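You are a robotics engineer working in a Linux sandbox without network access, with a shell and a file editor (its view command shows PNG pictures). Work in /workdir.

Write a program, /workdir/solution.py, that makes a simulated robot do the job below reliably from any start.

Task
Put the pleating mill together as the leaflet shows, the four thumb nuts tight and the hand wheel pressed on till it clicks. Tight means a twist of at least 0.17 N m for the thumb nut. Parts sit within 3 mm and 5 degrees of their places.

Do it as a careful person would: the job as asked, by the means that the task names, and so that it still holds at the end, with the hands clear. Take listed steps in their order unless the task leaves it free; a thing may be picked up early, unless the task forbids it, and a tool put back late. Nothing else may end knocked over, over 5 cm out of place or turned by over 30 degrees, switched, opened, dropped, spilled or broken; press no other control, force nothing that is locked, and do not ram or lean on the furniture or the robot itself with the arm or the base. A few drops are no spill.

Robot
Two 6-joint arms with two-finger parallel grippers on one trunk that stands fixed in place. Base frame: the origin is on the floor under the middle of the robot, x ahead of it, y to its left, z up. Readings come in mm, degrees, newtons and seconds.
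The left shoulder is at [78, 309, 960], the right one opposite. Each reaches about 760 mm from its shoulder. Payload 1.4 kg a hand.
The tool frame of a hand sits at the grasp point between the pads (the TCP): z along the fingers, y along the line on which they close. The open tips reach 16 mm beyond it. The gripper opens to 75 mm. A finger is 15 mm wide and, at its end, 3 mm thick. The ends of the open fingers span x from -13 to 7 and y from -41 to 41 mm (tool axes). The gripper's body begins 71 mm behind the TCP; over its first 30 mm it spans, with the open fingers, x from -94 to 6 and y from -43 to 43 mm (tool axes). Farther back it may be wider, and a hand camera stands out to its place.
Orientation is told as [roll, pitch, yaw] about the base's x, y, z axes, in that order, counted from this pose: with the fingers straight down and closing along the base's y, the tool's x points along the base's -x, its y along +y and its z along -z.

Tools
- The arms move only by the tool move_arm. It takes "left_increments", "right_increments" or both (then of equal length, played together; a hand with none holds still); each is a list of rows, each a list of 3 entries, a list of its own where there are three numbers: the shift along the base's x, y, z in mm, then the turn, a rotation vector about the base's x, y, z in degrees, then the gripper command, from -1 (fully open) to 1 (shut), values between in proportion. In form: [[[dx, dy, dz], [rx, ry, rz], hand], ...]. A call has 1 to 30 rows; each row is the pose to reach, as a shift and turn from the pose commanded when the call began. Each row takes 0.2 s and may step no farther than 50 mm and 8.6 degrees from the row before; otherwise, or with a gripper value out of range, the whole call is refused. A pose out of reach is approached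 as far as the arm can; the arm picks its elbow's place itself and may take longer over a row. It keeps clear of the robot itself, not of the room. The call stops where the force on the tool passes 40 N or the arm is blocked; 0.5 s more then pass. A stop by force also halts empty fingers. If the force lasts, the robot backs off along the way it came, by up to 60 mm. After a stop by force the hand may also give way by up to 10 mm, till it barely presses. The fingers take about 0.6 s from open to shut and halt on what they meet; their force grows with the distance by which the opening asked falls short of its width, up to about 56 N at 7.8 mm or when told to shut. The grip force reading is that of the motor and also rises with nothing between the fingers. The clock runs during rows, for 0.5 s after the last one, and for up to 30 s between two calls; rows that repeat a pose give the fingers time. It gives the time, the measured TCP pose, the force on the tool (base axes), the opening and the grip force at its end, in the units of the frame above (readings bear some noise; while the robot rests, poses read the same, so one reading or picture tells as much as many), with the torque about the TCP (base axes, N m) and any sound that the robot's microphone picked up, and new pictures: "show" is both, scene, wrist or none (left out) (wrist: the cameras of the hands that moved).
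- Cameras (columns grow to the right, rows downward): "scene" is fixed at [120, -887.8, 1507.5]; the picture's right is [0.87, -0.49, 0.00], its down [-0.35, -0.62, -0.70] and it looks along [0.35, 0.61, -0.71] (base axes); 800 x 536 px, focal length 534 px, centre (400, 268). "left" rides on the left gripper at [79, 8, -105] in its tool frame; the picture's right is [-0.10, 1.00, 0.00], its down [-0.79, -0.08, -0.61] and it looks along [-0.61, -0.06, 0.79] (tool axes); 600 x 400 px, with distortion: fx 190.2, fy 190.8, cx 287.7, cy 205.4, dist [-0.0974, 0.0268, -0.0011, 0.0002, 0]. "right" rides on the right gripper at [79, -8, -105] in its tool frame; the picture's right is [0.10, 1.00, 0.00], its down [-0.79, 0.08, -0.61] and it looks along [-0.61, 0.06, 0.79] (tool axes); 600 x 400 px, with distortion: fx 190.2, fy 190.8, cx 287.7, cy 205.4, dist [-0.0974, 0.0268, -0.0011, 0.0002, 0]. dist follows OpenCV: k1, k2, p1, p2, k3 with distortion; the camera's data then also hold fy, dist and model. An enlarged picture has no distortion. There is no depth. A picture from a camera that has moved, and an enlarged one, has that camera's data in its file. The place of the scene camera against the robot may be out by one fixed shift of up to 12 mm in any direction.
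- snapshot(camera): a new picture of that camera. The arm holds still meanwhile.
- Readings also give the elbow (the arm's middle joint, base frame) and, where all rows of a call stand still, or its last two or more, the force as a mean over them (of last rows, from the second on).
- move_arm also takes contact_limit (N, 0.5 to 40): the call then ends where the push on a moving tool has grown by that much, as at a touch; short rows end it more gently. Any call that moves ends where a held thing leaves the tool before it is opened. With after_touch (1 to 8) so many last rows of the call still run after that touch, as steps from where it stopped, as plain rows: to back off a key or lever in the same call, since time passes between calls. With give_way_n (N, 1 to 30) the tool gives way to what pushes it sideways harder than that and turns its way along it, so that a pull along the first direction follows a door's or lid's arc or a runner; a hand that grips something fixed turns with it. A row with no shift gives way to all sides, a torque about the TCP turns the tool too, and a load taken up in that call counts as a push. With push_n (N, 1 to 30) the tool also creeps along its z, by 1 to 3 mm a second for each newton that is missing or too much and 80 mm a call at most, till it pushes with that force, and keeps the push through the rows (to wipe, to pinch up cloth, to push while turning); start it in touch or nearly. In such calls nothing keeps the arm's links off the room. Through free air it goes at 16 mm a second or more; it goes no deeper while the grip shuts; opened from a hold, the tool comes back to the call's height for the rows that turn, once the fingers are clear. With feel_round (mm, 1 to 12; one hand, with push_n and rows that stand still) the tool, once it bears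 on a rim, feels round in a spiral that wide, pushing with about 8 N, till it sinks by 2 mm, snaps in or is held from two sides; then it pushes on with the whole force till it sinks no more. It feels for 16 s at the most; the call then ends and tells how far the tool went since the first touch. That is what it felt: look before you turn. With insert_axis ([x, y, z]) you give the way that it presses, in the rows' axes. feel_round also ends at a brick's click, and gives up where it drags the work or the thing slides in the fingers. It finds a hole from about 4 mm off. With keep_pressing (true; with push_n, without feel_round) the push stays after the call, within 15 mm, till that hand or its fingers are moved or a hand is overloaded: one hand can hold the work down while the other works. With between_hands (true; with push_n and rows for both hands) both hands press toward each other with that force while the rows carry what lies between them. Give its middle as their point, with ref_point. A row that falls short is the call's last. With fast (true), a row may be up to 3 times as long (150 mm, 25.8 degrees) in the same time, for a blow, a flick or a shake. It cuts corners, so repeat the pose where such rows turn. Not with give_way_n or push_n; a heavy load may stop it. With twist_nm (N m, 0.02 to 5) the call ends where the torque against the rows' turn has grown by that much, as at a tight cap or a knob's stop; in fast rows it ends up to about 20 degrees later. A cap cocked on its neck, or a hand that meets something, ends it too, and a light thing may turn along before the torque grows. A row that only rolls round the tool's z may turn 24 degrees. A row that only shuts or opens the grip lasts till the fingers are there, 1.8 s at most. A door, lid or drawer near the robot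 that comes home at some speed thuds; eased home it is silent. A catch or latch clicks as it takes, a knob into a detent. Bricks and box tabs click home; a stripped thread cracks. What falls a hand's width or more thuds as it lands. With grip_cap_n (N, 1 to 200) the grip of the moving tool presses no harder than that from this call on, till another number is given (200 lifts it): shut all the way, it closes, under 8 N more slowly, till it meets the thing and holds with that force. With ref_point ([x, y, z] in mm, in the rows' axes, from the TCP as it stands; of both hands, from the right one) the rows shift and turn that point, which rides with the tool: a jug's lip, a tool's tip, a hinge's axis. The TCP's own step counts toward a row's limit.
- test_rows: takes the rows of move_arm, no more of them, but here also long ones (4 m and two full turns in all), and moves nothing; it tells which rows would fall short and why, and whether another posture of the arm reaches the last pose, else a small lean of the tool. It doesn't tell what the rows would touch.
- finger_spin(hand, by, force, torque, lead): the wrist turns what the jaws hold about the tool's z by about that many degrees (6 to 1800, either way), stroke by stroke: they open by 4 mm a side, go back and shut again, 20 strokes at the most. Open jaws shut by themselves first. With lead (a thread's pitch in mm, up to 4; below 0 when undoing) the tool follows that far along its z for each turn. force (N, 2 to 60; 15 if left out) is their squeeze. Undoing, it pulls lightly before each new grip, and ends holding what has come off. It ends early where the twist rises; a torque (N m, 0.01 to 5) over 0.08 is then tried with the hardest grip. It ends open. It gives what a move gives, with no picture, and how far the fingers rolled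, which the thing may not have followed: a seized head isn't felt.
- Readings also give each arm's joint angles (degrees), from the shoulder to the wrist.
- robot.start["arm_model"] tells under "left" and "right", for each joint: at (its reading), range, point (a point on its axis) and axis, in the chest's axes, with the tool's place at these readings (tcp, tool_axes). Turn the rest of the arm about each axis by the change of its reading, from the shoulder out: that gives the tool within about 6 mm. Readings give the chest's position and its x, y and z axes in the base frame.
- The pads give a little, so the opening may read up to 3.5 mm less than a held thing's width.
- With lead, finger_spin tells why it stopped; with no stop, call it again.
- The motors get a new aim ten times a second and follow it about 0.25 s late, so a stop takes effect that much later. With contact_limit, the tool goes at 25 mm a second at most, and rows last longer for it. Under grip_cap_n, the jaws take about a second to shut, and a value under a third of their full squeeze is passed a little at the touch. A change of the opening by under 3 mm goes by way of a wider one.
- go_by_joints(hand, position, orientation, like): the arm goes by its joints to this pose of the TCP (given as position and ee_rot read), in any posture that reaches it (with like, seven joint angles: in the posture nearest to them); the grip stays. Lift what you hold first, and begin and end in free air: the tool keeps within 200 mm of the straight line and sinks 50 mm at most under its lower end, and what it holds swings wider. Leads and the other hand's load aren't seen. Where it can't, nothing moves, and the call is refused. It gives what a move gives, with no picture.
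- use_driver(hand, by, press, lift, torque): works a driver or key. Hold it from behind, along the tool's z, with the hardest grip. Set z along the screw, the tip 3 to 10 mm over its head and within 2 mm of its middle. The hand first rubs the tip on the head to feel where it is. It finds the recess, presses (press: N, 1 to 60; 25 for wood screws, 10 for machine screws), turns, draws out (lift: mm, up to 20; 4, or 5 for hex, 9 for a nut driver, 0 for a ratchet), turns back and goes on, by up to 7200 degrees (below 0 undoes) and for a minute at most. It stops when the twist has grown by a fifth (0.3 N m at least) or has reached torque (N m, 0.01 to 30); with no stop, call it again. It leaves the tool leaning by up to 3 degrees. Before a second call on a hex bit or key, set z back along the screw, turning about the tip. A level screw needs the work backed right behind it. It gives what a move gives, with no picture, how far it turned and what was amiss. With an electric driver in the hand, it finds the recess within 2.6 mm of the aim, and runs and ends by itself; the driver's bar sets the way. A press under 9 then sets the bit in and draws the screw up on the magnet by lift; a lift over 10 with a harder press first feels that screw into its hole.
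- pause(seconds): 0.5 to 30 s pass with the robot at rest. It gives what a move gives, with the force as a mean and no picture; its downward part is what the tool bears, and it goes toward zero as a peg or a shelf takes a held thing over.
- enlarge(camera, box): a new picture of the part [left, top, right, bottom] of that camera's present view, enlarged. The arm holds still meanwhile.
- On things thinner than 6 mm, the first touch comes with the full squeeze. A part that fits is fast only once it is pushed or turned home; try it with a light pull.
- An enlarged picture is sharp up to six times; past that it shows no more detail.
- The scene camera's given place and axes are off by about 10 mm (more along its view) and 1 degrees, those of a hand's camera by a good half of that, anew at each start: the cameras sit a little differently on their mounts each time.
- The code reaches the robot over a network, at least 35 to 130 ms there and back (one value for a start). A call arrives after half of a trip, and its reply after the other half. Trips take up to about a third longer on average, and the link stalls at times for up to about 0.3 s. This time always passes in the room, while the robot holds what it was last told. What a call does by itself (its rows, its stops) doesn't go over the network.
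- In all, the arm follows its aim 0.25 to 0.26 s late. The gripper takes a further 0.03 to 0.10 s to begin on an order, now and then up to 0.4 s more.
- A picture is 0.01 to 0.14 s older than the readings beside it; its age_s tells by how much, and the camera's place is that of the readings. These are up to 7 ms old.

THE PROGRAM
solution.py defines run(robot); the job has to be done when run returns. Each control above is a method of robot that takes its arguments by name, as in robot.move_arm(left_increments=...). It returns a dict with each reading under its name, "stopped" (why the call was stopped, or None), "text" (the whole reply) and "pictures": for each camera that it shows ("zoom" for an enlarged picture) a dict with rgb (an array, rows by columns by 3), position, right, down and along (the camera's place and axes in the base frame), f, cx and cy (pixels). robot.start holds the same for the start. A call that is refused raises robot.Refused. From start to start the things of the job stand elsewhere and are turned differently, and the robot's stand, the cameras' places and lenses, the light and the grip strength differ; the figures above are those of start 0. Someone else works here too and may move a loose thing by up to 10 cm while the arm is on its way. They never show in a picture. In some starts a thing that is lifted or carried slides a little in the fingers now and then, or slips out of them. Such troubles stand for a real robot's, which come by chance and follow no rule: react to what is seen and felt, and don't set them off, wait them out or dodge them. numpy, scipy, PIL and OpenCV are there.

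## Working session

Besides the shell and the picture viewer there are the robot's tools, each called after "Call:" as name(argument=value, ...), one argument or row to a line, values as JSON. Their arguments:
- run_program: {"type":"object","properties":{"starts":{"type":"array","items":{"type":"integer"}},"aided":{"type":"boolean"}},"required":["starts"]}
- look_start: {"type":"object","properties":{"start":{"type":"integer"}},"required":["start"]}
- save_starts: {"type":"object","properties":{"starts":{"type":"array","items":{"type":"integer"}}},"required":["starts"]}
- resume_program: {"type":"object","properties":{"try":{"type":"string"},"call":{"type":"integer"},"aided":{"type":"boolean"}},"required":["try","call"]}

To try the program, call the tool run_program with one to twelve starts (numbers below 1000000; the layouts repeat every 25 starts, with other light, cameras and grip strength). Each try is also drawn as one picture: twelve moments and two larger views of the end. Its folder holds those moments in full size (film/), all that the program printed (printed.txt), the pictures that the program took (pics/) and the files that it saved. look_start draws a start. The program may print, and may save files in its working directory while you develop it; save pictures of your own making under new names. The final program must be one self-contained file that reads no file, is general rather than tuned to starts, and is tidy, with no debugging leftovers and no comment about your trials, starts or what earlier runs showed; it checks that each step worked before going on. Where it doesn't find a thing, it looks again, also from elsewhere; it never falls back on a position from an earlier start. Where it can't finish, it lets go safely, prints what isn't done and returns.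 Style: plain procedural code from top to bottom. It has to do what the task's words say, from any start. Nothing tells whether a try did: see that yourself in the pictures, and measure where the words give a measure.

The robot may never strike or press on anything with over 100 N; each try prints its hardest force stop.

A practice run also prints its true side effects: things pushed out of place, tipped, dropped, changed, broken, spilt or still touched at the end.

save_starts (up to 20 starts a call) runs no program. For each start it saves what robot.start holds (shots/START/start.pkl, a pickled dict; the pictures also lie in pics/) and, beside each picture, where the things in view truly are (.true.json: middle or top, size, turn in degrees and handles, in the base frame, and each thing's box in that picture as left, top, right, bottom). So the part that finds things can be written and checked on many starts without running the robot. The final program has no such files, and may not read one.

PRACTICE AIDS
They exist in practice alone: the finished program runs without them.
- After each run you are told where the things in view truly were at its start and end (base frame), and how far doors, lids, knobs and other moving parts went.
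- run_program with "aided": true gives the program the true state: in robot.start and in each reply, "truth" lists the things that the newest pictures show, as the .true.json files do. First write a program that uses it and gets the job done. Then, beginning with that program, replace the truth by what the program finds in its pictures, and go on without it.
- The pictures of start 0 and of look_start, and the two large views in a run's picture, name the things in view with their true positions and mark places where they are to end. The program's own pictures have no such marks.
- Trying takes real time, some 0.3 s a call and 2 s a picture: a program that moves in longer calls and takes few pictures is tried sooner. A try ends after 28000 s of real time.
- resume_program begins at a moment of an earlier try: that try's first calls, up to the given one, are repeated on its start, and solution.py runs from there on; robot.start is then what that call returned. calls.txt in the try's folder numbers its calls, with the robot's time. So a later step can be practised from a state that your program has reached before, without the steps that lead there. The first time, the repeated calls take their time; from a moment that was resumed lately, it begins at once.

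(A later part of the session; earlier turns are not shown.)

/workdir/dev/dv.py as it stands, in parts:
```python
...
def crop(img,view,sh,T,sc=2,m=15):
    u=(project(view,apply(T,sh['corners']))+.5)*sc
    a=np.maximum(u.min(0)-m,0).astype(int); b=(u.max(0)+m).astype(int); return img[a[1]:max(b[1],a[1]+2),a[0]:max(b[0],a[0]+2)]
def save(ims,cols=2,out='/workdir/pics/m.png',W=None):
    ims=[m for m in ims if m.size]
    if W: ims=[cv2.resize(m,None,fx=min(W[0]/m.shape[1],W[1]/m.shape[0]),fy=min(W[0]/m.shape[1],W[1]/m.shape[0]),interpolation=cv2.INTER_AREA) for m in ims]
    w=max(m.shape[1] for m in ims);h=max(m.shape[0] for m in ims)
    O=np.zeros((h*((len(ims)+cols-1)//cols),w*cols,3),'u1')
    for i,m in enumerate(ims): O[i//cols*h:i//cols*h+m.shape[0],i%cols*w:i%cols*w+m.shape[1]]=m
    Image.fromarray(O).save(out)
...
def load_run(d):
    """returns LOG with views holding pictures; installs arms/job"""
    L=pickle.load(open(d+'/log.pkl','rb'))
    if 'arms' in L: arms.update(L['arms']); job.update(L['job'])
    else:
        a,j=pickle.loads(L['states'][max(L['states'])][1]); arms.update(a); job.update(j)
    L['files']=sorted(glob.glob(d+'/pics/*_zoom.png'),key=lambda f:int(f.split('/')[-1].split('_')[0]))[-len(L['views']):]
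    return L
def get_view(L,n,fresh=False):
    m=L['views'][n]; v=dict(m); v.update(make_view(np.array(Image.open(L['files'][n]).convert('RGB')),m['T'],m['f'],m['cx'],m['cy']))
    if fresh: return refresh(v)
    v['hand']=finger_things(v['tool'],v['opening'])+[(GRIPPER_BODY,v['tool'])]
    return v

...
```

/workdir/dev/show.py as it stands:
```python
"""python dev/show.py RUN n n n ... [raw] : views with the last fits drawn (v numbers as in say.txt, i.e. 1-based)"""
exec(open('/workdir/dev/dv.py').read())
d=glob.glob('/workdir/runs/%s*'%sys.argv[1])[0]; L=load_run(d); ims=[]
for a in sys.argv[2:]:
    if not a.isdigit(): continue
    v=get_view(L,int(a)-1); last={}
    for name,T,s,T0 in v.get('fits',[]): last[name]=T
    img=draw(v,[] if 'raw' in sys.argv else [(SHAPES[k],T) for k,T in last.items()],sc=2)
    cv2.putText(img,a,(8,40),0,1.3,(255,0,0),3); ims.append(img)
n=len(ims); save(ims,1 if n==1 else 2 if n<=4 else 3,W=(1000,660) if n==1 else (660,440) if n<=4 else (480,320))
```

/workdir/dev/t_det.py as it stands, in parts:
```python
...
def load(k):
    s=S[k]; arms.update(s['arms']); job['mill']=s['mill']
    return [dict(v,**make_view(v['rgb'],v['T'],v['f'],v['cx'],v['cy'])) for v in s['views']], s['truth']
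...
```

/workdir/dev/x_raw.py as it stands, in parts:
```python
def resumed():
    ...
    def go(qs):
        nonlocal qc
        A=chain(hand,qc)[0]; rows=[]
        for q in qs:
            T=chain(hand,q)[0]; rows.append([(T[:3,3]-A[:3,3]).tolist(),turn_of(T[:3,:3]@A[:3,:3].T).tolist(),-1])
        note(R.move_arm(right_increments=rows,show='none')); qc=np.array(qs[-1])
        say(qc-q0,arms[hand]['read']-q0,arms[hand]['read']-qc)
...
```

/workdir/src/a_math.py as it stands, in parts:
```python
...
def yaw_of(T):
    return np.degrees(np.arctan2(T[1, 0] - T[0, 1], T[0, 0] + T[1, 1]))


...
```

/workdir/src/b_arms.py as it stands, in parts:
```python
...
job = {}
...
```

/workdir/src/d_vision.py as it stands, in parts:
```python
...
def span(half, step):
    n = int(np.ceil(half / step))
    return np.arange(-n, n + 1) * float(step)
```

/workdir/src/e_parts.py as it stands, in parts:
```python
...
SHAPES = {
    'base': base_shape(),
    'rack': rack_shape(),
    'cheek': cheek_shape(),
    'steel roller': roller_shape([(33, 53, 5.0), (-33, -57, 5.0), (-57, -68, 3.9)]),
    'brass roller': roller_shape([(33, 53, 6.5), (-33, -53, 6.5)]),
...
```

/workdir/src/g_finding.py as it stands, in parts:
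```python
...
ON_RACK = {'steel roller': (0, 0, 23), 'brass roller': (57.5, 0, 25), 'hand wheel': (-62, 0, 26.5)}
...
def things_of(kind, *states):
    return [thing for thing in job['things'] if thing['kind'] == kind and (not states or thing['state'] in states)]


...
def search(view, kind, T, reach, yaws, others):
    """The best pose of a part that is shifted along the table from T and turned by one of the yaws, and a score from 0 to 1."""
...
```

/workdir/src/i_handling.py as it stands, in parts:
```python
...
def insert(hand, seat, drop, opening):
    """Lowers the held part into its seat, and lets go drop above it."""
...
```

Call:
resume_program(
  try="015_start27",
  call=144,
)

```text
start 27: the program ran to its end; ended at 586 s after 228 calls; force stops 0; side effects: mil guide1 is still touched; picture: runs/019_start27/film.png
truly, at the start (base frame, mm): steel roller middle [556.0, -385.0, 743.0], turned 9.0 degrees; brass roller middle [612.0, -373.0, 745.0], turned 4.0 degrees; slotted cheek middle [357.0, -249.0, 749.0], turned -86.0 degrees; pressure bar middle [346.0, -162.0, 726.0], turned 47.0 degrees; side guide middle [626.0, -6.0, 728.0], turned 20.0 degrees; slotted cheek middle [393.0, -62.0, 749.0], turned 60.0 degrees; pressure bar middle [703.0, -88.0, 726.0], turned 16.0 degrees; side guide middle [477.0, 208.0, 728.0], turned -123.0 degrees; feed block middle [479.0, 35.0, 738.0], turned -139.0 degrees; catch tray middle [602.0, -589.0, 731.0], turned 78.0 degrees; top plate middle [410.0, -562.0, 732.0], turned -28.0 degrees; die spring middle [455.0, -36.0, 730.0], turned 98.0 degrees; die spring middle [527.0, 102.0, 730.0], turned 115.0 degrees; die spring middle [382.0, 5.0, 730.0], turned 175.0 degrees; die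 spring middle [340.0, 88.0, 730.0], turned -164.0 degrees; hand wheel middle [493.0, -382.0, 747.0], turned 115.0 degrees
truly, at the end (base frame, mm): steel roller middle [506.0, -188.0, 756.0], turned 1.0 degrees; brass roller middle [505.0, -179.0, 782.0], turned 0.0 degrees; slotted cheek middle [505.0, -137.0, 761.0], turned -90.0 degrees; pressure bar middle [346.0, -162.0, 726.0], turned 47.0 degrees; side guide middle [626.0, -6.0, 728.0], turned 20.0 degrees; slotted cheek middle [505.0, -223.0, 761.0], turned 90.0 degrees; pressure bar middle [703.0, -88.0, 726.0], turned 16.0 degrees; side guide middle [461.0, -154.0, 787.0], turned -90.0 degrees; feed block middle [461.0, -180.0, 750.0], turned -90.0 degrees; catch tray middle [602.0, -589.0, 731.0], turned 78.0 degrees; top plate middle [410.0, -562.0, 732.0], turned -28.0 degrees; die spring middle [455.0, -36.0, 730.0], turned 98.0 degrees; die spring middle [527.0, 102.0, 730.0], turned 115.0 degrees; die spring middle [382.0, 5.0, 730.0], turned 175.0 degrees; die spring middle [340.0, 88.0, 730.0], turned -164.0 degrees; hand wheel middle [481.0, -381.0, 747.0], turned 81.0 degrees
Not done: side guide
wall 553 cpu 59 views 60
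```

```bash
cd /workdir && cat runs/019*/say.txt | grep -v recheck | cut -c1-220
```

```text
 220 c144 v0 MARK steel roller
 220 c144 v0 PLAN steel roller right True 9.91 25.40 [ 0.   -8.23  8.34] [(array([ 557.64, -385.1 ,  751.7 ]), 8, 22), (array([ 505.24, -189.07,  772.64]), 20, 81)] [np.float64(45.4), np.float64(33.4)]
 234 c148 v1   down [0.97 0.14 0.02] 0.98
 237 c150 v2   down [1.33 0.39 0.53] 1.38
 239 c151 v2   down [-0.66  1.4  -1.22] 1.54
 241 c152 v2   down [ 0.52 -1.46  1.07] 1.55
 244 c153 v2   down [-0.96 -0.24  0.52] 0.99
 245 c154 v2 at grasp [-0.73  0.5   0.89 -0.07  0.   -0.17] [-0.7, 1.2, 0.8]
 246 c155 v2 shut 24.70 52.00
 248 c157 v3 held [ 1.28  0.06 -1.8  -0.01 -0.76 -0.05] 0.45
 253 c160 v5 mill [0.85 0.59 0.61 0.24 0.19 0.2 ] 0.60 553
 253 c160 v5 held [-0.57 -0.18  1.07  0.05 -0.4   0.31] 0.47
 256 c161 v5   down [0.04 0.01 1.27] 0.14
 256 c162 v6 mill [ 0.04 -0.04  0.24 -0.   -0.01 -0.01] 0.34 248
 256 c162 v6 held [ 0.03 -0.01 -0.14  0.01  0.09  0.04] 0.51
 256 c162 v6 line up [ 0.03  0.08  0.88 -0.15  0.11 -0.07] 0.11
 258 c163 v6 lower 32 [ 0.97  0.26 41.63  0.28 -0.16 -0.01] [-2.6, 0.0, 4.2]
 258 c164 v7 mill [-0.05 -0.03 -0.43  0.   -0.01 -0.01] 0.32 272
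 258 c164 v7 held [-0.06 -0.04 -0.04 -0.01  0.35 -0.03] 0.51
 258 c164 v7 IN [ 0.98  0.29 42.04  0.62 -0.16  0.08]
 261 c165 v7   down [1.06 0.88 0.76] 1.54
 261 c166 v8 mill [ 0.62 -1.69 -0.1   0.    0.   -0.07] 0.58 247
 261 c166 v8 held [-0.05 -0.02 -0.02  0.    0.04  0.  ] 0.52
 261 c166 v8 line up [ 0.48  2.52  0.83 -0.06 -0.21 -0.13] 2.60
 263 c167 v8   down [0.62 1.48 0.53] 1.76
 265 c168 v8   down [-1.37 -1.71 -1.64] 2.25
 268 c169 v8   down [-1.54 -1.24 -1.5 ] 2.05
 270 c170 v8   down [0.3  0.48 0.57] 0.55
 270 c171 v9 mill [-0.28  0.13  0.05 -0.01  0.01 -0.05] 0.61 250
 270 c171 v9 held [ 0.01 -0.03 -0.01 -0.    0.   -0.  ] 0.49
 270 c171 v9 line up [ 0.56  0.33  0.48 -0.15 -0.03  0.05] 0.68
 272 c172 v9 lower 32 [-0.22 -0.67 31.11 -0.16  0.36  0.29] [-2.1, -1.7, -1.4]
 274 c173 v9 lower 9.00 [-0.48 -1.12  9.17 -0.04  0.08  0.25] [0.3, 0.3, -2.0]
 274 c174 v10 mill [-0.29  0.46 -0.04  0.    0.02 -0.03] 0.63 208
 274 c174 v10 held [-0.03 -0.07  0.1   0.01  0.16  0.09] 0.39
 274 c174 v10 IN [-0.32 -1.6   9.3   0.07  0.06  0.42]
 277 c177 v11 MARK brass roller
 277 c177 v11 PLAN brass roller right True 6.46 25.40 [ 0.   -5.47 10.04] [(array([ 609.99, -372.6 ,  755.07]), 23, 34), (array([ 507.84, -186.33,  790.14]), 20, 70)] [np.float64(45.4), np.float64(33.4)]
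 294 c182 v12   down [ 0.48  0.89 -0.31] 1.01
 295 c184 v13 at grasp [ 0.46  2.43  1.07 -0.4  -0.09 -0.22] [9.6, -0.6, -1.7]
 296 c185 v13 shut 24.40 52.00
 298 c187 v14 held [-0.15 -0.2  -1.8  -0.05  0.57 -0.13] 0.52
 309 c192 v16 mill [-0.09  2.17  1.11  0.52  0.19  0.23] 0.64 494
 309 c192 v16 held [-0.6   0.12  0.86  0.01 -0.23  0.01] 0.47
 312 c193 v16   down [-1.8   0.19  1.03] 1.97
 312 c194 v17 mill [ 0.71 -1.81 -0.44  0.01 -0.02 -0.04] 0.56 174
 312 c194 v17 held [ 0.14 -0.03  0.   -0.05 -0.11 -0.13] 0.46
 312 c194 v17 line up [-2.51  2.08  1.47 -0.46  0.27 -0.33] 3.43
 314 c195 v17   down [ 0.77 -1.81 -1.64] 1.97
 316 c196 v17   down [1.09 0.13 1.63] 1.13
 319 c197 v17   down [-1.32 -0.71 -1.03] 1.63
 321 c198 v17   down [-0.3   0.64  0.23] 0.72
 321 c199 v18 mill [-0.04  0.1   0.31 -0.    0.   -0.02] 0.57 183
 321 c199 v18 held [ 0.14  0.01 -0.04 -0.01 -0.07 -0.03] 0.47
 321 c199 v18 line up [-0.27  0.65 -0.1  -0.19 -0.02  0.05] 0.73
 323 c200 v18 lower 9 [-0.31  0.12 11.68 -0.07 -0.3   0.06] [-1.6, 0.0, -1.1]
 324 c201 v18 lower -1.00 [ 0.45  0.32  1.85 -0.07 -0.39  0.03] [-0.5, -0.5, -1.3]
 324 c202 v19 mill [-0.25  0.89 -0.71 -0.    0.    0.02] 0.57 167
 324 c202 v19 held [-0.21 -0.    0.02  0.05  0.24  0.13] 0.50
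 324 c202 v19 IN [ 0.67 -0.74  2.53  0.17 -0.39  0.15]
 328 c205 v20 MARK feed block
 328 c205 v20 PLAN feed block right False 4.83 55.60 [ 0.   -4.41 26.88] [(array([479.46,  31.49, 745.77]), 16, 21), (array([355.17, -68.41, 746.88]), 16, 117)] [np.float64(75.0), np.float64(67.6)]
 345 c209 v21   down [-1.75 -0.76 -3.85] 1.90
 348 c210 v21   down [1.29 1.77 2.4 ] 2.19
 350 c211 v21   down [0.66 0.01 1.63] 0.66
 353 c213 v22   down [ 0.46 -1.03  0.1 ] 1.13
 355 c214 v22   down [-1.01  0.28 -1.25] 1.05
 357 c215 v22   down [-0.06  1.44 -0.04] 1.44
 359 c216 v22   down [ 0.77 -1.03  0.39] 1.28
 361 c217 v22 at grasp [ 0.02  1.11  0.22 -0.21 -0.06 -0.19] [-1.5, -0.9, 1.3]
 362 c218 v22 shut 55.10 53.20
 364 c220 v23 held [ 0.45 -0.33  0.42  0.03 -0.55 -0.27] 0.74
 369 c222 v24 held [-0.09  0.04  0.08  0.11  0.08  0.03] 0.70
 372 c223 v24   down [-1.47 -0.29 -1.47] 1.75
 373 c224 v24 put [-0.05  1.17 -0.83 -0.17  0.38 -0.17]
 376 c226 v24 PLAN feed block right True 6.26 58.00 [-26.48   0.    32.57] [(array([327.46, -64.37, 752.57]), 32, 80), (array([ 437.4 , -180.39,  763.57]), 32, 89)] [np.float64(75.0), np.float64(66.0)]
 388 c229 v25   down [0.29 1.66 0.24] 1.69
 391 c231 v26   down [ 0.24 -0.34 -0.8 ] 0.42
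 392 c232 v26 at grasp [ 0.41 -0.86 -0.92 -0.08 -0.1   0.02] [-0.3, 0.8, 2.2]
 393 c233 v26 shut 57.20 52.40
 395 c235 v27 held [-0.11 -0.36  0.36 -0.13 -0.15  0.14] 0.71
 400 c238 v29 mill [ 0.12 -0.77 -2.08  0.08 -0.22 -0.19] 0.59 308
 400 c238 v29 held [ 0.04 -0.06 -0.09  0.01 -0.05  0.01] 0.71
 402 c239 v29   down [-1.46 -0.69  1.28] 1.58
 402 c240 v30 mill [-0.03  0.07  0.08 -0.    0.   -0.03] 0.65 78
 402 c240 v30 held [-0.03  0.04  0.03  0.05  0.01  0.02] 0.70
 402 c240 v30 line up [-1.4  -0.81  1.27  0.   -0.11  0.09] 1.66
 405 c241 v30   down [ 0.64 -0.18  0.01] 0.75
 407 c242 v30   down [-0.54  0.6  -0.2 ] 0.80
 409 c243 v30   down [ 1.31 -1.36 -0.37] 1.91
 412 c244 v30   down [-0.37  0.02  1.64] 0.54
 412 c245 v31 mill [ 0.07 -0.15 -0.07 -0.    0.    0.  ] 0.66 78
 412 c245 v31 held [ 0.01 -0.   -0.01  0.02  0.01 -0.  ] 0.72
 412 c245 v31 line up [-0.51  0.16  1.62 -0.15  0.17  0.19] 0.63
 414 c246 v31 lower 39 [ 0.44  0.24 37.49 -0.15  0.18  0.19] [-0.9, 0.2, -0.2]
 416 c247 v31 lower -1.00 [ 0.85  1.29  0.85 -0.08 -0.18  0.14] [-0.6, 0.1, 2.6]
 416 c248 v32 mill [-0.1   0.73  0.22  0.    0.   -0.01] 0.42 108
 416 c248 v32 held [-0.02 -0.01  0.04 -0.05  0.1  -0.  ] 0.51
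 416 c248 v32 IN [ 0.97  0.51  0.7  -0.12 -0.29  0.13]
 420 c251 v33 MARK side guide
 420 c251 v33 PLAN side guide left False 4.95 12.00 [ 0.  0. 21.] [(array([472.73, 206.29, 740.71]), 0, 67), (array([338.77, -56.  , 741.  ]), 0, 51)] [np.float64(32.0), np.float64(24.0)]
 436 c255 v34   down [-0.38  0.64 -0.07] 0.74
 438 c257 v35   down [-0.5  -1.06  0.77] 1.17
 440 c258 v35   down [ 0.15 -0.09 -0.22] 0.17
 442 c259 v35 at grasp [-0.16  0.52 -0.05  0.02 -0.01  0.  ] [1.4, -0.8, 0.2]
 443 c260 v35 shut 11.00 52.60
 444 c262 v36 held [ 1.92 -0.09 -2.91 -0.15 -0.34  0.22] 0.75
 449 c264 v37 held [-0.12  0.03 -0.1   0.08  0.59 -0.06] 0.72
 452 c265 v37   down [-0.33  0.66  0.3 ] 0.73
 453 c266 v37 put [ 1.39  1.73  0.1  -0.22  0.18 -0.01]
 457 c268 v37 PLAN side guide right True 7.59 12.00 [-19.51   0.    21.63] [(array([317.8 , -54.18, 741.63]), 28, 86), (array([ 444.52, -157.44,  788.63]), 28, 108)] [np.float64(32.0), np.float64(20.0)]
 468 c272 v38   down [-0.63 -4.48 36.16] 4.52
 469 c273 v38   down [-0.63 -4.48 36.16] 4.52
 470 c274 v38   down [-0.63 -4.48 36.16] 4.52
 471 c275 v38   down [-0.63 -4.48 36.16] 4.52
 472 c276 v38   down [-0.63 -4.48 36.16] 4.52
 473 c277 v38   down [-0.63 -4.48 36.16] 4.52
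 474 c279 v39   down [-0.7  -4.33 36.13] 4.39
 475 c280 v39   down [-0.7  -4.33 36.13] 4.39
 476 c281 v39   down [-0.8  -4.33 36.03] 4.40
 476 c282 v39   down [-0.8  -4.33 36.03] 4.40
 477 c283 v39   down [-0.8  -4.33 36.03] 4.40
 478 c284 v39   down [-0.8  -4.33 36.03] 4.40
 479 c285 v39 at grasp [-22.56  -4.25 -43.98  -0.05   0.14  -0.06] [-0.3, -0.7, 1.8]
 480 c286 v39 shut 0.00 38.00
 483 c288 v39 PLAN side guide right True 7.60 12.00 [-19.51   0.    21.63] [(array([321.42, -52.75, 741.25]), 28, 87), (array([ 444.52, -157.44,  788.63]), 28, 108)] [np.float64(32.0), np.float64(20.0)]
 487 c291 v40   down [-0.77  0.01 27.34] 0.77
 488 c292 v40   down [-0.86  0.21 25.13] 0.89
 489 c293 v40   down [-0.86  0.21 25.13] 0.89
 490 c294 v40   down [-0.86  0.21 25.13] 0.89
 491 c295 v40   down [-0.86  0.3  25.14] 0.91
 492 c296 v40   down [-0.86  0.3  25.14] 0.91
 493 c298 v41 at grasp [-13.1    0.83 -24.96  -0.02   0.07  -0.07] [-0.2, -0.9, 0.9]
 495 c299 v41 shut 0.10 41.00
 498 c301 v41 PLAN side guide right True 7.60 12.00 [-19.51   0.    21.63] [(array([321.48, -48.33, 740.98]), 28, 89), (array([ 444.52, -157.44,  788.63]), 28, 108)] [np.float64(32.0), np.float64(20.0)]
 502 c304 v42   down [-0.22  0.58 23.4 ] 0.62
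 503 c305 v42   down [-0.41  0.77 23.4 ] 0.88
 504 c306 v42   down [-0.41  0.68 23.3 ] 0.79
 505 c307 v42   down [-0.42  0.68 23.3 ] 0.80
 506 c308 v42   down [-0.42  0.68 23.3 ] 0.80
 507 c309 v42   down [-0.42  0.68 23.3 ] 0.80
 508 c311 v43 at grasp [-16.86   0.84 -32.62   0.02  -0.22   0.14] [-0.8, 0.4, 0.1]
 509 c312 v43 shut 0.00 40.70
 512 c314 v43 PLAN side guide right True 7.62 12.00 [-19.51   0.    21.63] [(array([321.37, -48.46, 740.78]), 28, 89), (array([ 444.52, -157.44,  788.63]), 28, 108)] [np.float64(32.0), np.float64(20.0)]
 516 c317 v44   down [ 0.72  1.54 37.28] 1.70
 517 c318 v44   down [ 0.63  1.63 37.28] 1.75
 518 c319 v44   down [ 0.53  1.63 37.28] 1.72
 519 c320 v44   down [ 0.53  1.63 37.28] 1.72
 520 c321 v44   down [ 0.53  1.63 37.18] 1.72
 520 c322 v44   down [ 0.53  1.63 37.18] 1.72
 522 c324 v45   down [ 0.3   1.71 36.95] 1.74
 522 c325 v45   down [ 0.2   1.71 36.95] 1.73
 523 c326 v45   down [ 0.2   1.71 36.95] 1.73
 524 c327 v45   down [ 0.2   1.71 36.85] 1.73
 525 c328 v45   down [ 0.2   1.71 36.85] 1.73
 526 c329 v45   down [ 0.2   1.71 36.85] 1.73
 528 c330 v45 at grasp [-5.04  0.36 -9.17 -0.36 -0.26  0.07] [0.5, 0.6, 1.8]
 529 c331 v45 shut 10.60 53.20
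 530 c333 v46 held [ 1.   -0.38  0.83 -0.04 -0.97 -0.58] 0.60
 532 c336 v48 mill [ 0.05  3.19  0.11  0.24  0.11 -0.25] 0.48 418
 532 c336 v48 held [ 0.13 -0.02 -0.65  0.24  0.35  0.12] 0.73
 536 c337 v48   down [0.58 3.48 6.22] 3.84
 538 c338 v48   down [4.06 2.78 5.5 ] 5.57
 539 c339 v48   down [4.15 1.79 5.41] 4.98
 541 c340 v48   down [-2.11 -0.8  -3.95] 2.67
 544 c341 v48   down [-3.63 -1.46 -3.75] 4.29
 546 c342 v48   down [-0.9  -0.62 -3.28] 1.40
 546 c343 v49 mill [-0.14 -0.09 -0.09  0.   -0.   -0.  ] 0.08 28
 546 c343 v49 held [-0.22 -0.01  0.11 -0.05  0.44  0.07] 0.60
 546 c343 v49 line up [-0.94 -0.8  -3.17 -0.45 -0.08 -0.03] 1.24
 548 c344 v49   down [-0.04 -0.79  0.67] 0.75
 550 c345 v49   down [-0.71  0.29 -0.17] 0.77
 553 c346 v49   down [0.8  0.27 1.42] 0.94
 555 c347 v49   down [-0.32 -0.11 -0.94] 0.41
 555 c348 v50 mill [ 0.24 -0.17  0.13 -0.    0.    0.  ] 0.14 33
 555 c348 v50 held [ 0.06  0.04 -0.13 -0.03 -0.06  0.02] 0.62
 555 c348 v50 line up [-0.54 -0.01 -1.22 -0.05  0.2   0.  ] 0.54
 557 c349 v50 lower 3 [ 2.36  0.94  8.73  0.24 -0.49  0.06] [-1.7, -0.1, 3.0]
 557 c350 v51 mill [-0.36 -0.28 -0.14  0.   -0.    0.  ] 0.11 39
 557 c350 v51 held [-0.01  0.01  0.04 -0.03  0.06  0.01] 0.63
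 557 c350 v51 IN [ 2.72  1.19  8.92  0.2  -0.54  0.05]
 559 c351 v51   down [ 1.52 -0.68 -0.93] 1.66
 559 c352 v52 mill [-0.03 -0.42  0.13  0.    0.    0.01] 0.16 36
 559 c352 v52 held [ 0.    0.02 -0.06 -0.01 -0.03  0.06] 0.64
 559 c352 v52 line up [ 1.56 -0.25 -1.13  0.06  0.07 -0.06] 1.58
 562 c353 v52   down [-1.59  0.55  1.27] 1.68
 564 c354 v52   down [-0.09  0.82  1.  ] 0.88
 566 c355 v52   down [-0.31 -0.64 -0.83] 0.73
 566 c356 v53 mill [-0.21 -0.15 -0.09  0.   -0.   -0.  ] 0.14 31
 566 c356 v53 held [-0.04 -0.07  0.05 -0.04  0.06  0.03] 0.63
 566 c356 v53 line up [-0.1  -0.47 -0.68 -0.08 -0.09 -0.  ] 0.48
 568 c357 v53 lower 3 [ 2.95  0.3   8.85  0.12 -0.68  0.01] [-0.7, 0.4, 2.9]
 568 c358 v54 mill [-0.12 -0.44 -0.01  0.   -0.    0.01] 0.13 39
 568 c358 v54 held [ 0.   -0.    0.04 -0.03  0.    0.07] 0.64
 568 c358 v54 IN [ 3.05  0.73  8.89  0.05 -0.68  0.04]
 570 c359 v54   down [0.64 0.06 0.74] 0.70
 570 c360 v55 mill [ 0.04  0.02 -0.08  0.   -0.    0.  ] 0.15 39
 570 c360 v55 held [ 0.03  0.02  0.01 -0.02 -0.02  0.02] 0.65
 570 c360 v55 line up [ 0.65 -0.02  0.86  0.   -0.07 -0.16] 0.67
 573 c361 v55   down [-0.41 -0.14 -1.42] 0.57
 573 c362 v56 mill [ 0.03  0.11  0.08 -0.    0.   -0.  ] 0.14 31
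 573 c362 v56 held [-0.02 -0.03 -0.02 -0.02  0.05  0.03] 0.62
 573 c362 v56 line up [-0.55 -0.12 -1.59 -0.02  0.18  0.35] 0.62
 575 c363 v56 lower 3 [ 2.25  1.21  8.86  0.26 -0.5   0.41] [-0.3, -0.1, 2.2]
 575 c364 v57 mill [-0.17  0.19 -0.11 -0.   -0.   -0.  ] 0.16 38
 575 c364 v57 held [ 0.02 -0.01 -0.03 -0.03 -0.06 -0.06] 0.66
 575 c364 v57 IN [ 2.42  1.01  8.93  0.27 -0.44  0.35]
 577 c365 v57   down [0.33 1.43 0.22] 1.54
 577 c366 v58 mill [ 0.19  0.16  0.18 -0.    0.   -0.  ] 0.17 37
 577 c366 v58 held [ 0.07  0.04 -0.14  0.   -0.08 -0.01] 0.66
 577 c366 v58 line up [ 0.24  1.23 -0.07  0.14  0.04 -0.21] 1.31
 580 c367 v58   down [-1.49 -1.89 -0.37] 2.48
 582 c368 v58   down [0.27 0.82 0.4 ] 0.94
 584 c369 v58   down [0.34 0.05 0.24] 0.34
 584 c370 v59 mill [-0.02 -0.12  0.03  0.    0.    0.  ] 0.15 38
 584 c370 v59 held [ 0.05 -0.01 -0.05 -0.02 -0.07  0.01] 0.62
 584 c370 v59 line up [ 0.38  0.19  0.15  0.04  0.1  -0.06] 0.43
 586 c371 v59 lower 3 [ 2.73  0.76  8.58  0.23 -0.49 -0.05] [0.7, 0.7, 5.8]
 586 c372 v60 mill [-0.19  0.   -0.13  0.   -0.   -0.  ] 0.11 39
 586 c372 v60 held [-0.09 -0.06  0.1  -0.04  0.15 -0.  ] 0.66
 586 c372 v60 IN [ 2.87  0.79  8.81  0.2  -0.63 -0.07]
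```

```bash
cd /workdir && python dev/show.py 019 48 49 53 60 && python - <<'E'
import pickle,glob
L=pickle.load(open(glob.glob('runs/019*/log.pkl')[0],'rb'))
for n in (271,272,273): 
    c=L['calls'][n-145]; print(n,c[0],[l for l in c[3].split('\n') if not l.startswith('left')])
E
```

```text
271 enlarge ['2.31 times; it has an f, cx and cy of its own']
272 move_arm ['t: 468.5', 'right_position: [314.6, -47.2, 794.9]', 'right_ee_rot: [-0.9, -30.4, 2.8]', 'right_force: [1.3, 0.3, 0.4]', 'right_wrist_torque: [0.01, 0.02, 0.0]', 'right_grip_width: 32.3', 'right_grasp_force: 0.0', 'right_joint angles: [50.5, 22.2, 0.0, 125.4, 11.6, 112.6, 43.8]', 'right_elbow: [135.5, -211.5, 1202.6]', "right hand out of reach, approached as far as the arm can: row 1 (row 1: the arm would meet the robot's body; short by 8.0 mm and 0.0 degrees)", "right joints allow a turn about the tool's z of: [70.0, -170.0]", 'chest position: [-0.2, -0.1, 960.0]', 'chest axes: [[1.0, 0.0, 0.0], [0.0, 1.0, 0.0], [0.0, 0.0, 1.0]]']
273 move_arm ['t: 469.3', 'right_position: [314.6, -47.2, 794.9]', 'right_ee_rot: [-0.9, -30.4, 2.8]', 'right_force: [0.2, -0.6, 0.4]', 'right_wrist_torque: [-0.03, 0.01, 0.01]', 'right_grip_width: 32.3', 'right_grasp_force: 0.1', 'right_joint angles: [50.5, 22.2, 0.0, 125.4, 11.6, 112.6, 43.8]', 'right_elbow: [135.5, -211.5, 1202.6]', "right hand out of reach, approached as far as the arm can: row 1 (row 1: the arm would meet the robot's body; short by 8.0 mm and 0.0 degrees)", "right joints allow a turn about the tool's z of: [70.0, -170.0]", 'chest position: [-0.2, -0.1, 960.0]', 'chest axes: [[1.0, 0.0, 0.0], [0.0, 1.0, 0.0], [0.0, 0.0, 1.0]]']
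```

View /workdir/pics/m.png

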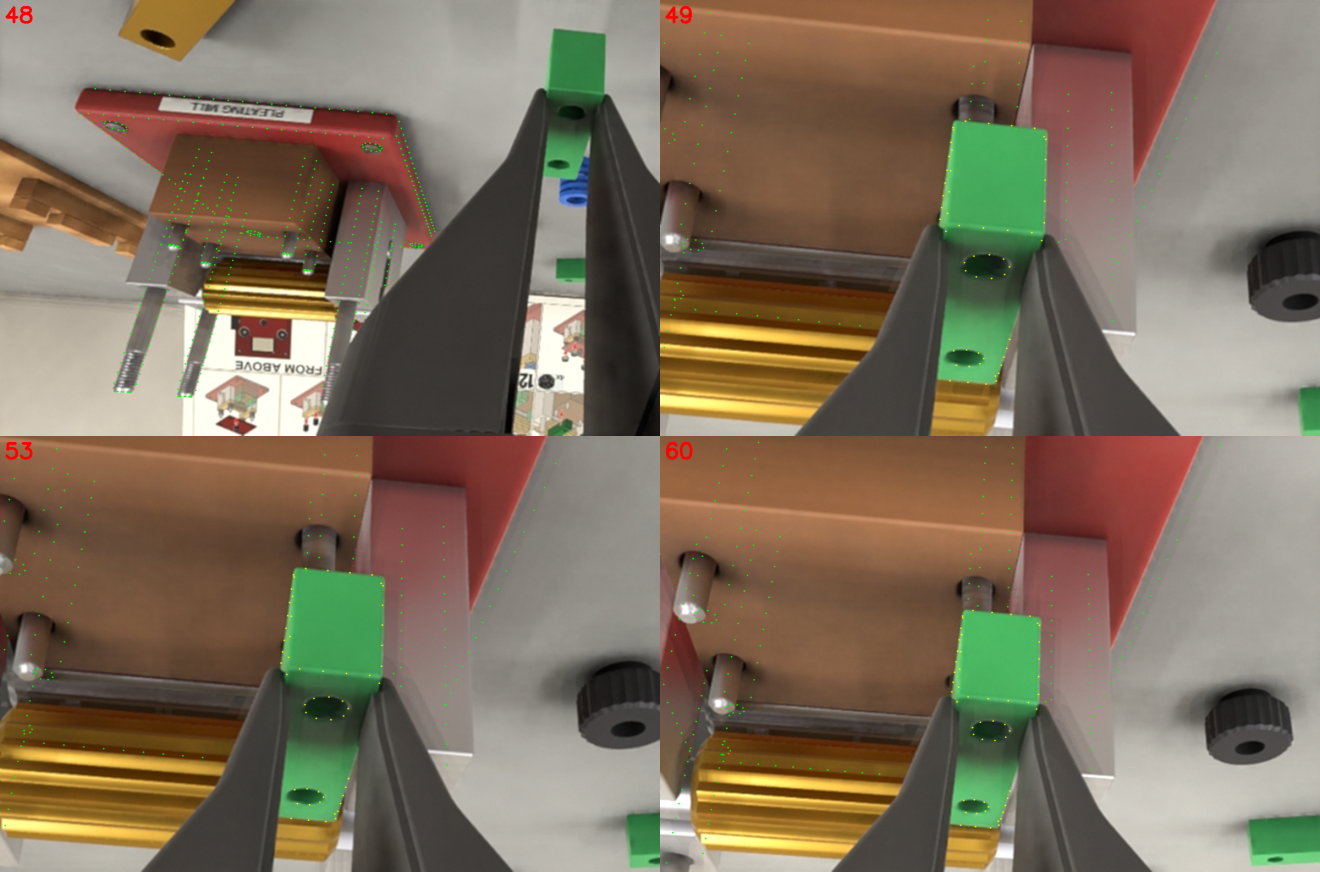

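View /workdir/runs/019_start27/film.png

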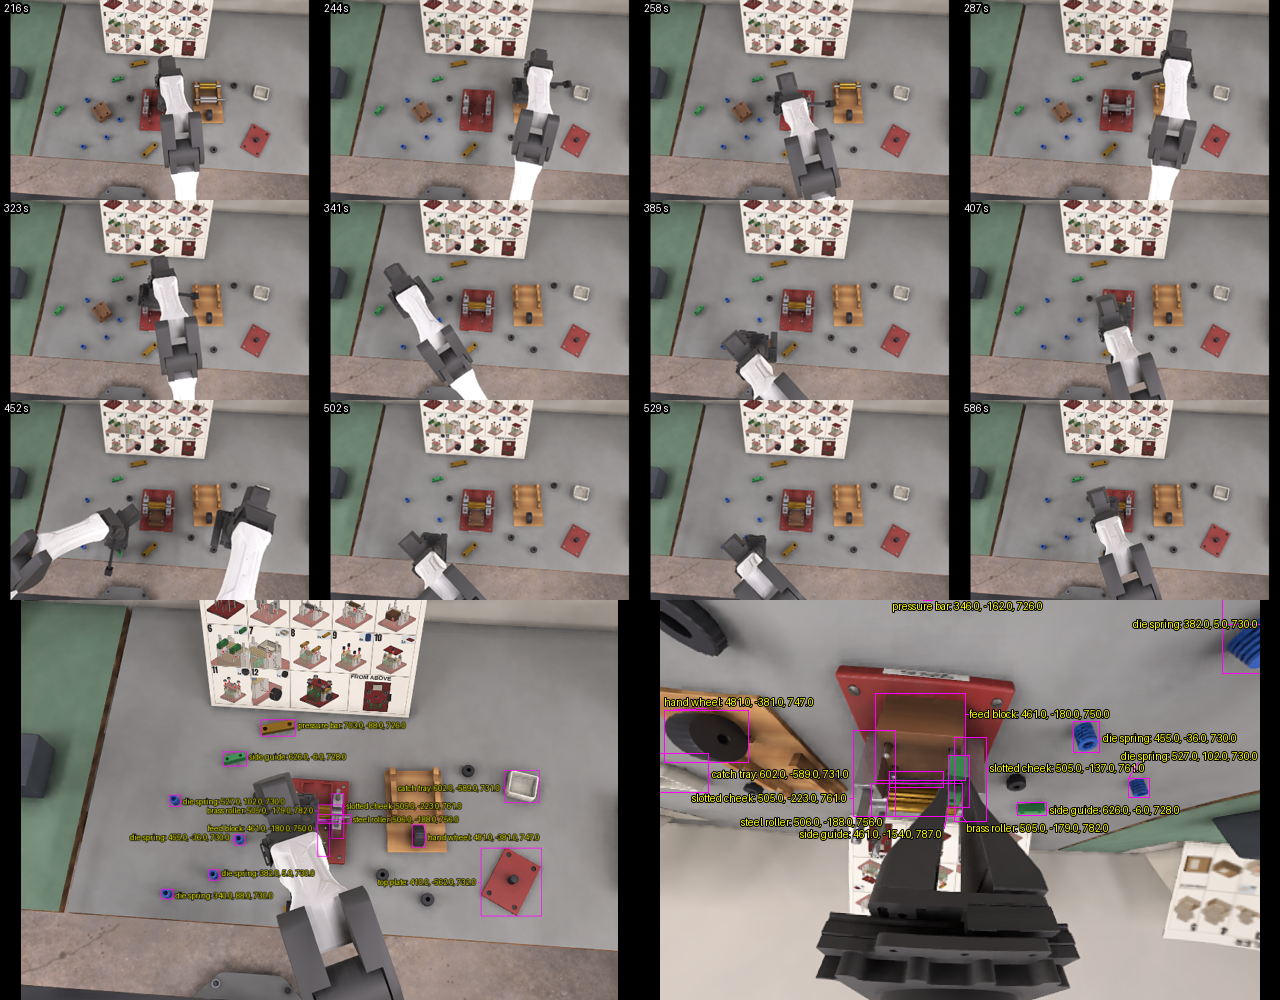

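```bash
cd /workdir && grep recheck runs/019*/say.txt | head -12; python dev/show.py 019 1 2 3 12 13 14 raw
```

```text
 231 c147 v1 recheck steel roller [-0.72 -4.51 -0.2  -0.01  0.    0.12] 0.51 [0.53 0.8  0.97]
 231 c147 v1 recheck brass roller [-2.42 -4.07 -0.12  0.01  0.    0.4 ] 0.46 [0.46 0.84 1.  ]
 231 c147 v1 recheck hand wheel [-1.8  -4.73 -0.34  0.04 -0.   -2.89] 0.54 [0.54 1.   1.  ]
 234 c149 v2 recheck steel roller [ 0.14 -1.06  0.3   0.    0.    0.11] 0.49 [0.51 0.85 0.97]
 290 c181 v12 recheck brass roller [-0.08  2.57  0.27  0.02 -0.   -0.06] 0.54 [0.54 1.   1.  ]
 294 c183 v13 recheck brass roller [-0.04  0.76 -0.31  0.07  0.    0.18] 0.52 [0.52 0.96 1.  ]
 342 c208 v21 recheck feed block [ 2.04 -2.39  1.99 -0.16 -0.05  0.01] 0.70 [0.7 1.  1. ]
 350 c212 v22 recheck feed block [-2.02  0.09  0.26 -0.1  -0.11 -0.23] 0.74 [0.74 1.   1.  ]
 385 c228 v25 recheck feed block [ 0.79  0.14  0.48  0.09 -0.04 -0.23] 0.82 [0.82 1.   1.  ]
 388 c230 v26 recheck feed block [-0.02 -0.51 -0.44  0.09  0.09 -0.07] 0.77 [0.77 1.   1.  ]
 433 c254 v34 recheck side guide [-1.49 -1.03 -0.29 -0.02  0.01  0.11] 0.74 [0.74 1.   1.  ]
 436 c256 v35 recheck side guide [ 0.7  -1.75 -0.53 -0.    0.   -0.01] 0.57 [0.57 1.   1.  ]
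```

View /workdir/pics/m.png

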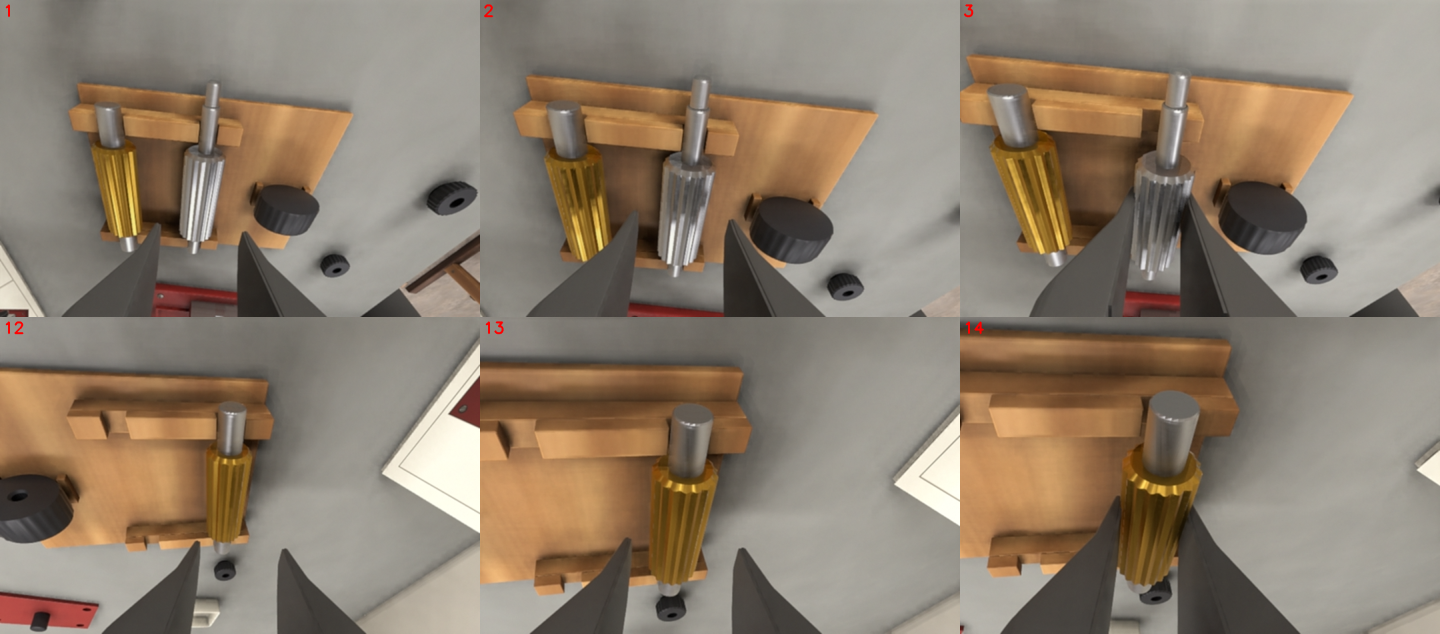

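```bash
cd /workdir && ls runs/019*/film; python - <<'E'
from PIL import Image
import glob
fs=sorted(glob.glob('runs/019*/film/*'))
ims=[Image.open(f) for f in fs]; print([i.size for i in ims])
O=Image.new('RGB',(4*360,2*330))
for k,i in enumerate([0,2,3,4,5,6,9,11]):
    w,h=ims[i].size
    O.paste(ims[i].crop((int(w*.58),int(h*.36),int(w*.78),int(h*.64))).resize((360,330),Image.BICUBIC),(k%4*360,k//4*330))
O.save('pics/m.png')
E
```

```text
00_216s.png
01_244s.png
02_258s.png
03_287s.png
04_323s.png
05_341s.png
06_385s.png
07_407s.png
08_452s.png
09_502s.png
10_529s.png
11_586s.png
[(640, 400), (640, 400), (640, 400), (640, 400), (640, 400), (640, 400), (640, 400), (640, 400), (640, 400), (640, 400), (640, 400), (640, 400)]
```

View /workdir/pics/m.png

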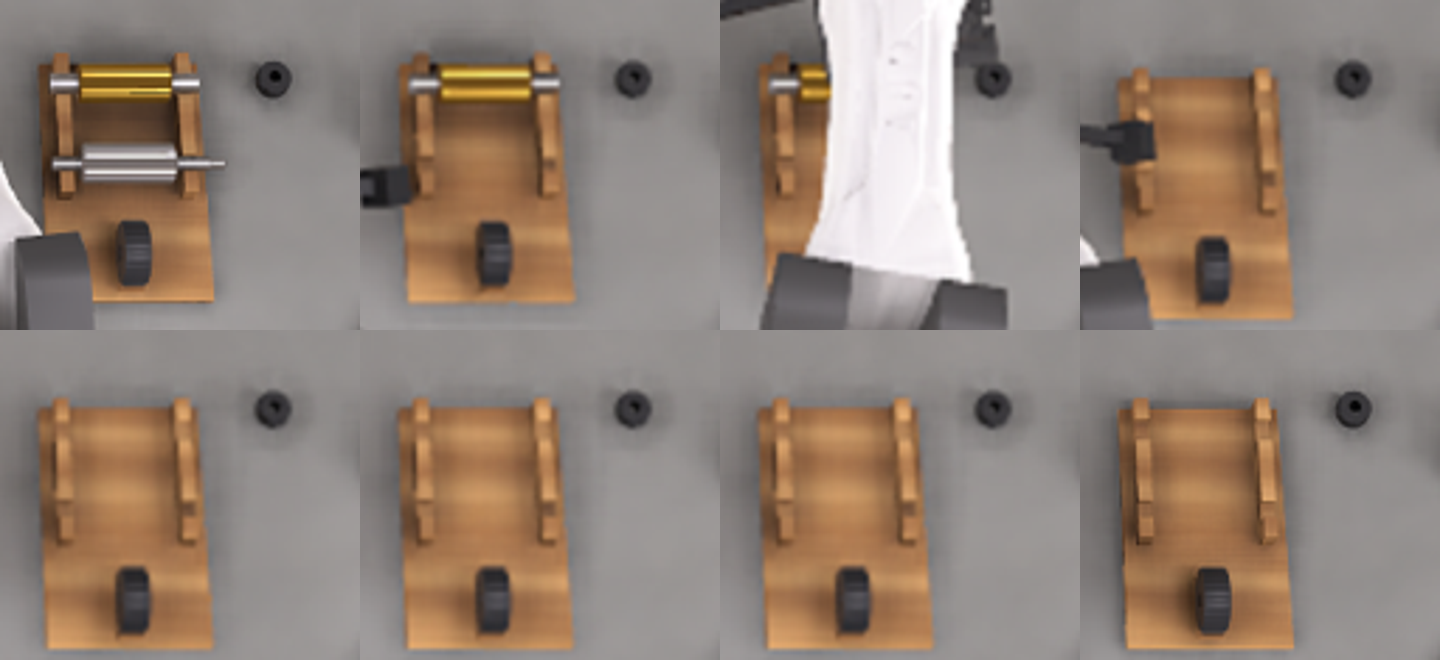

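```bash
cd /workdir && python - <<'E'
import sys; sys.path.insert(0,'dev')
from dv import *
L=load_run(glob.glob('runs/019*')[0])
T0=things_of('rack')[0]['T']; print(T0[:3,3],yaw_of(T0))
for n in (0,1,2,11,12,13,15):
    v=get_view(L,n); oth=[(SHAPES[t['kind']],t['T']) for t in v['things'] if t['kind'] in ON_RACK and t['state']=='loose']
    if v['held']: oth.append((SHAPES[v['held']['kind']],v['tool']@v['held']['grip']))
    T,s=search(v,'rack',T0,18,span(4,2),oth); print(n+1,v['t'],T[:3,3]-T0[:3,3],yaw_of(T),s,job['why'],v['tool'][:3,3])
for n in range(182,191):
    c=L['calls'][n-145]; print(n,c[0],c[2].get('t'),c[2].get('right_position'),c[2].get('right_ee_rot'),c[2].get('right_force'))
    if c[0]=='move_arm' and n>183:
        print(np.array([r[0]+r[1] for r in c[1]['right_increments']])[:12])
E
```

```text
[ 557.2  -376.87  720.36] 3.1369635575154122
1 230.9 [-1.97 -6.27  2.43] 3.560107823856725 0.5124068192791765 (np.float64(0.5124068192791765), np.float64(0.7295597484276729), np.float32(1.0)) [ 557.1  -385.3   804.46]
2 234.2 [-1.61 -7.04  1.73] 3.551379980208422 0.5596842342575096 (np.float64(0.5596842342575096), np.float64(0.6729559748427673), np.float32(1.0)) [ 558.15 -389.5   774.67]
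3 247.5 [-1.48 -6.6   2.85] 3.6847424189201825 0.5152032328818117 (np.float64(0.5240195448883453), np.float64(0.5899053627760252), np.float32(1.0)) [ 551.4  -389.74  762.66]
12 290.5 [-1.74 -1.07  2.07] 3.5546434592996734 0.5255134145961733 (np.float64(0.5255134145961733), np.float64(0.7658227848101266), np.float32(1.0)) [ 610.21 -372.58  806.35]
13 293.5 [-1.73 -0.97  1.16] 3.7887147479969276 0.4431162066092647 (np.float64(0.4682261249837896), np.float64(0.5678233438485805), np.float32(1.0)) [ 608.16 -369.28  776.72]
14 297.7 [-12.21  -0.91   1.96] 3.418061550950684 0.26639070130683495 (np.float64(0.3489342988948683), np.float64(0.45806451612903226), np.float32(1.0)) [ 599.1  -368.33  762.56]
16 309.2 [-18. -18.   0.] -0.8630364424845883 0.0 (0.0, np.float64(0.0), 1.0) [ 514.76 -190.11  824.79]
182 move_arm 293.5 [606.4, -363.3, 780.9] [13.5, -22.0, -88.5] [-0.9, 0.8, -0.9]
183 enlarge None None None None
184 move_arm 295.3 [610.5, -363.0, 758.7] [14.1, -22.1, -88.2] [9.6, -0.6, -1.7]
[[ -0.33  -0.09  -5.93   0.03  -0.12   0.11]
 [ -0.66  -0.19 -11.87   0.06  -0.24   0.21]
 [  1.81   0.31 -15.48   0.04  -0.5    0.22]
 [  2.92   0.94 -20.35   0.04  -0.53   0.23]]
185 move_arm 296.3 [609.1, -362.7, 758.0] [13.8, -21.8, -88.2] [0.4, -0.1, -0.2]
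[[0 0 0 0 0 0]]
186 move_arm 297.7 [597.3, -362.6, 766.4] [10.5, -21.4, -87.0] [10.6, -0.4, -6.2]
[[ 0.44 -0.04 12.97 -0.02 -0.2   0.  ]
 [ 0.4  -0.03 21.3  -0.02 -0.19  0.  ]
 [ 0.35 -0.03 29.63 -0.02 -0.19  0.  ]]
187 enlarge None None None None
188 move_arm 305.3 [516.8, -206.5, 885.0] [4.1, -14.6, 73.6] [12.3, 1.1, -1.2]
[[ -0.04   0.     6.19   0.     0.     0.  ]
 [ -0.11   0.01  18.57   0.     0.     0.  ]
 [ -0.22   0.02  37.14   0.     0.01   0.  ]
 [ -0.33   0.03  55.72   0.     0.01   0.  ]
 [ -0.44   0.04  74.29   0.     0.01   0.  ]
 [ -0.51   0.05  86.67   0.     0.02   0.  ]
 [ -0.55   0.05  92.87   0.     0.02   0.  ]
 [ -3.18   4.05  91.53   0.07   0.9    1.99]
 [ -6.47   9.66  91.49   0.14   2.09   5.56]
 [-11.5   17.73  91.56   0.24   3.81  10.94]
 [-18.27  27.86  91.89   0.34   5.95  18.15]
 [-25.05  37.28  92.44   0.4    7.93  25.4 ]]
189 move_arm 307.9 [513.3, -184.0, 826.2] [1.6, -17.8, 92.4] [2.7, -0.1, -2.0]
[[ -1.01   8.89   0.83   1.    -1.04   7.23]
 [ -1.85  15.91   1.52   1.8   -1.92  12.63]
 [ -2.47  20.76   2.02   2.36  -2.55  16.21]
 [ -2.8   23.24   2.29   2.65  -2.88  17.99]
 [ -2.19  23.39  -7.85   2.63  -2.68  17.99]
 [ -2.28  23.37 -19.99   2.63  -2.68  17.99]
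 [ -2.37  23.35 -32.14   2.63  -2.68  17.99]
 [ -2.46  23.32 -44.28   2.63  -2.69  17.99]
 [ -2.55  23.3  -56.42   2.63  -2.69  17.99]
 [ -2.59  23.29 -62.49   2.63  -2.69  17.99]]
190 pause 309.2 [513.2, -184.1, 826.0] [1.7, -17.8, 92.4] [0.3, -0.2, -2.6]
```

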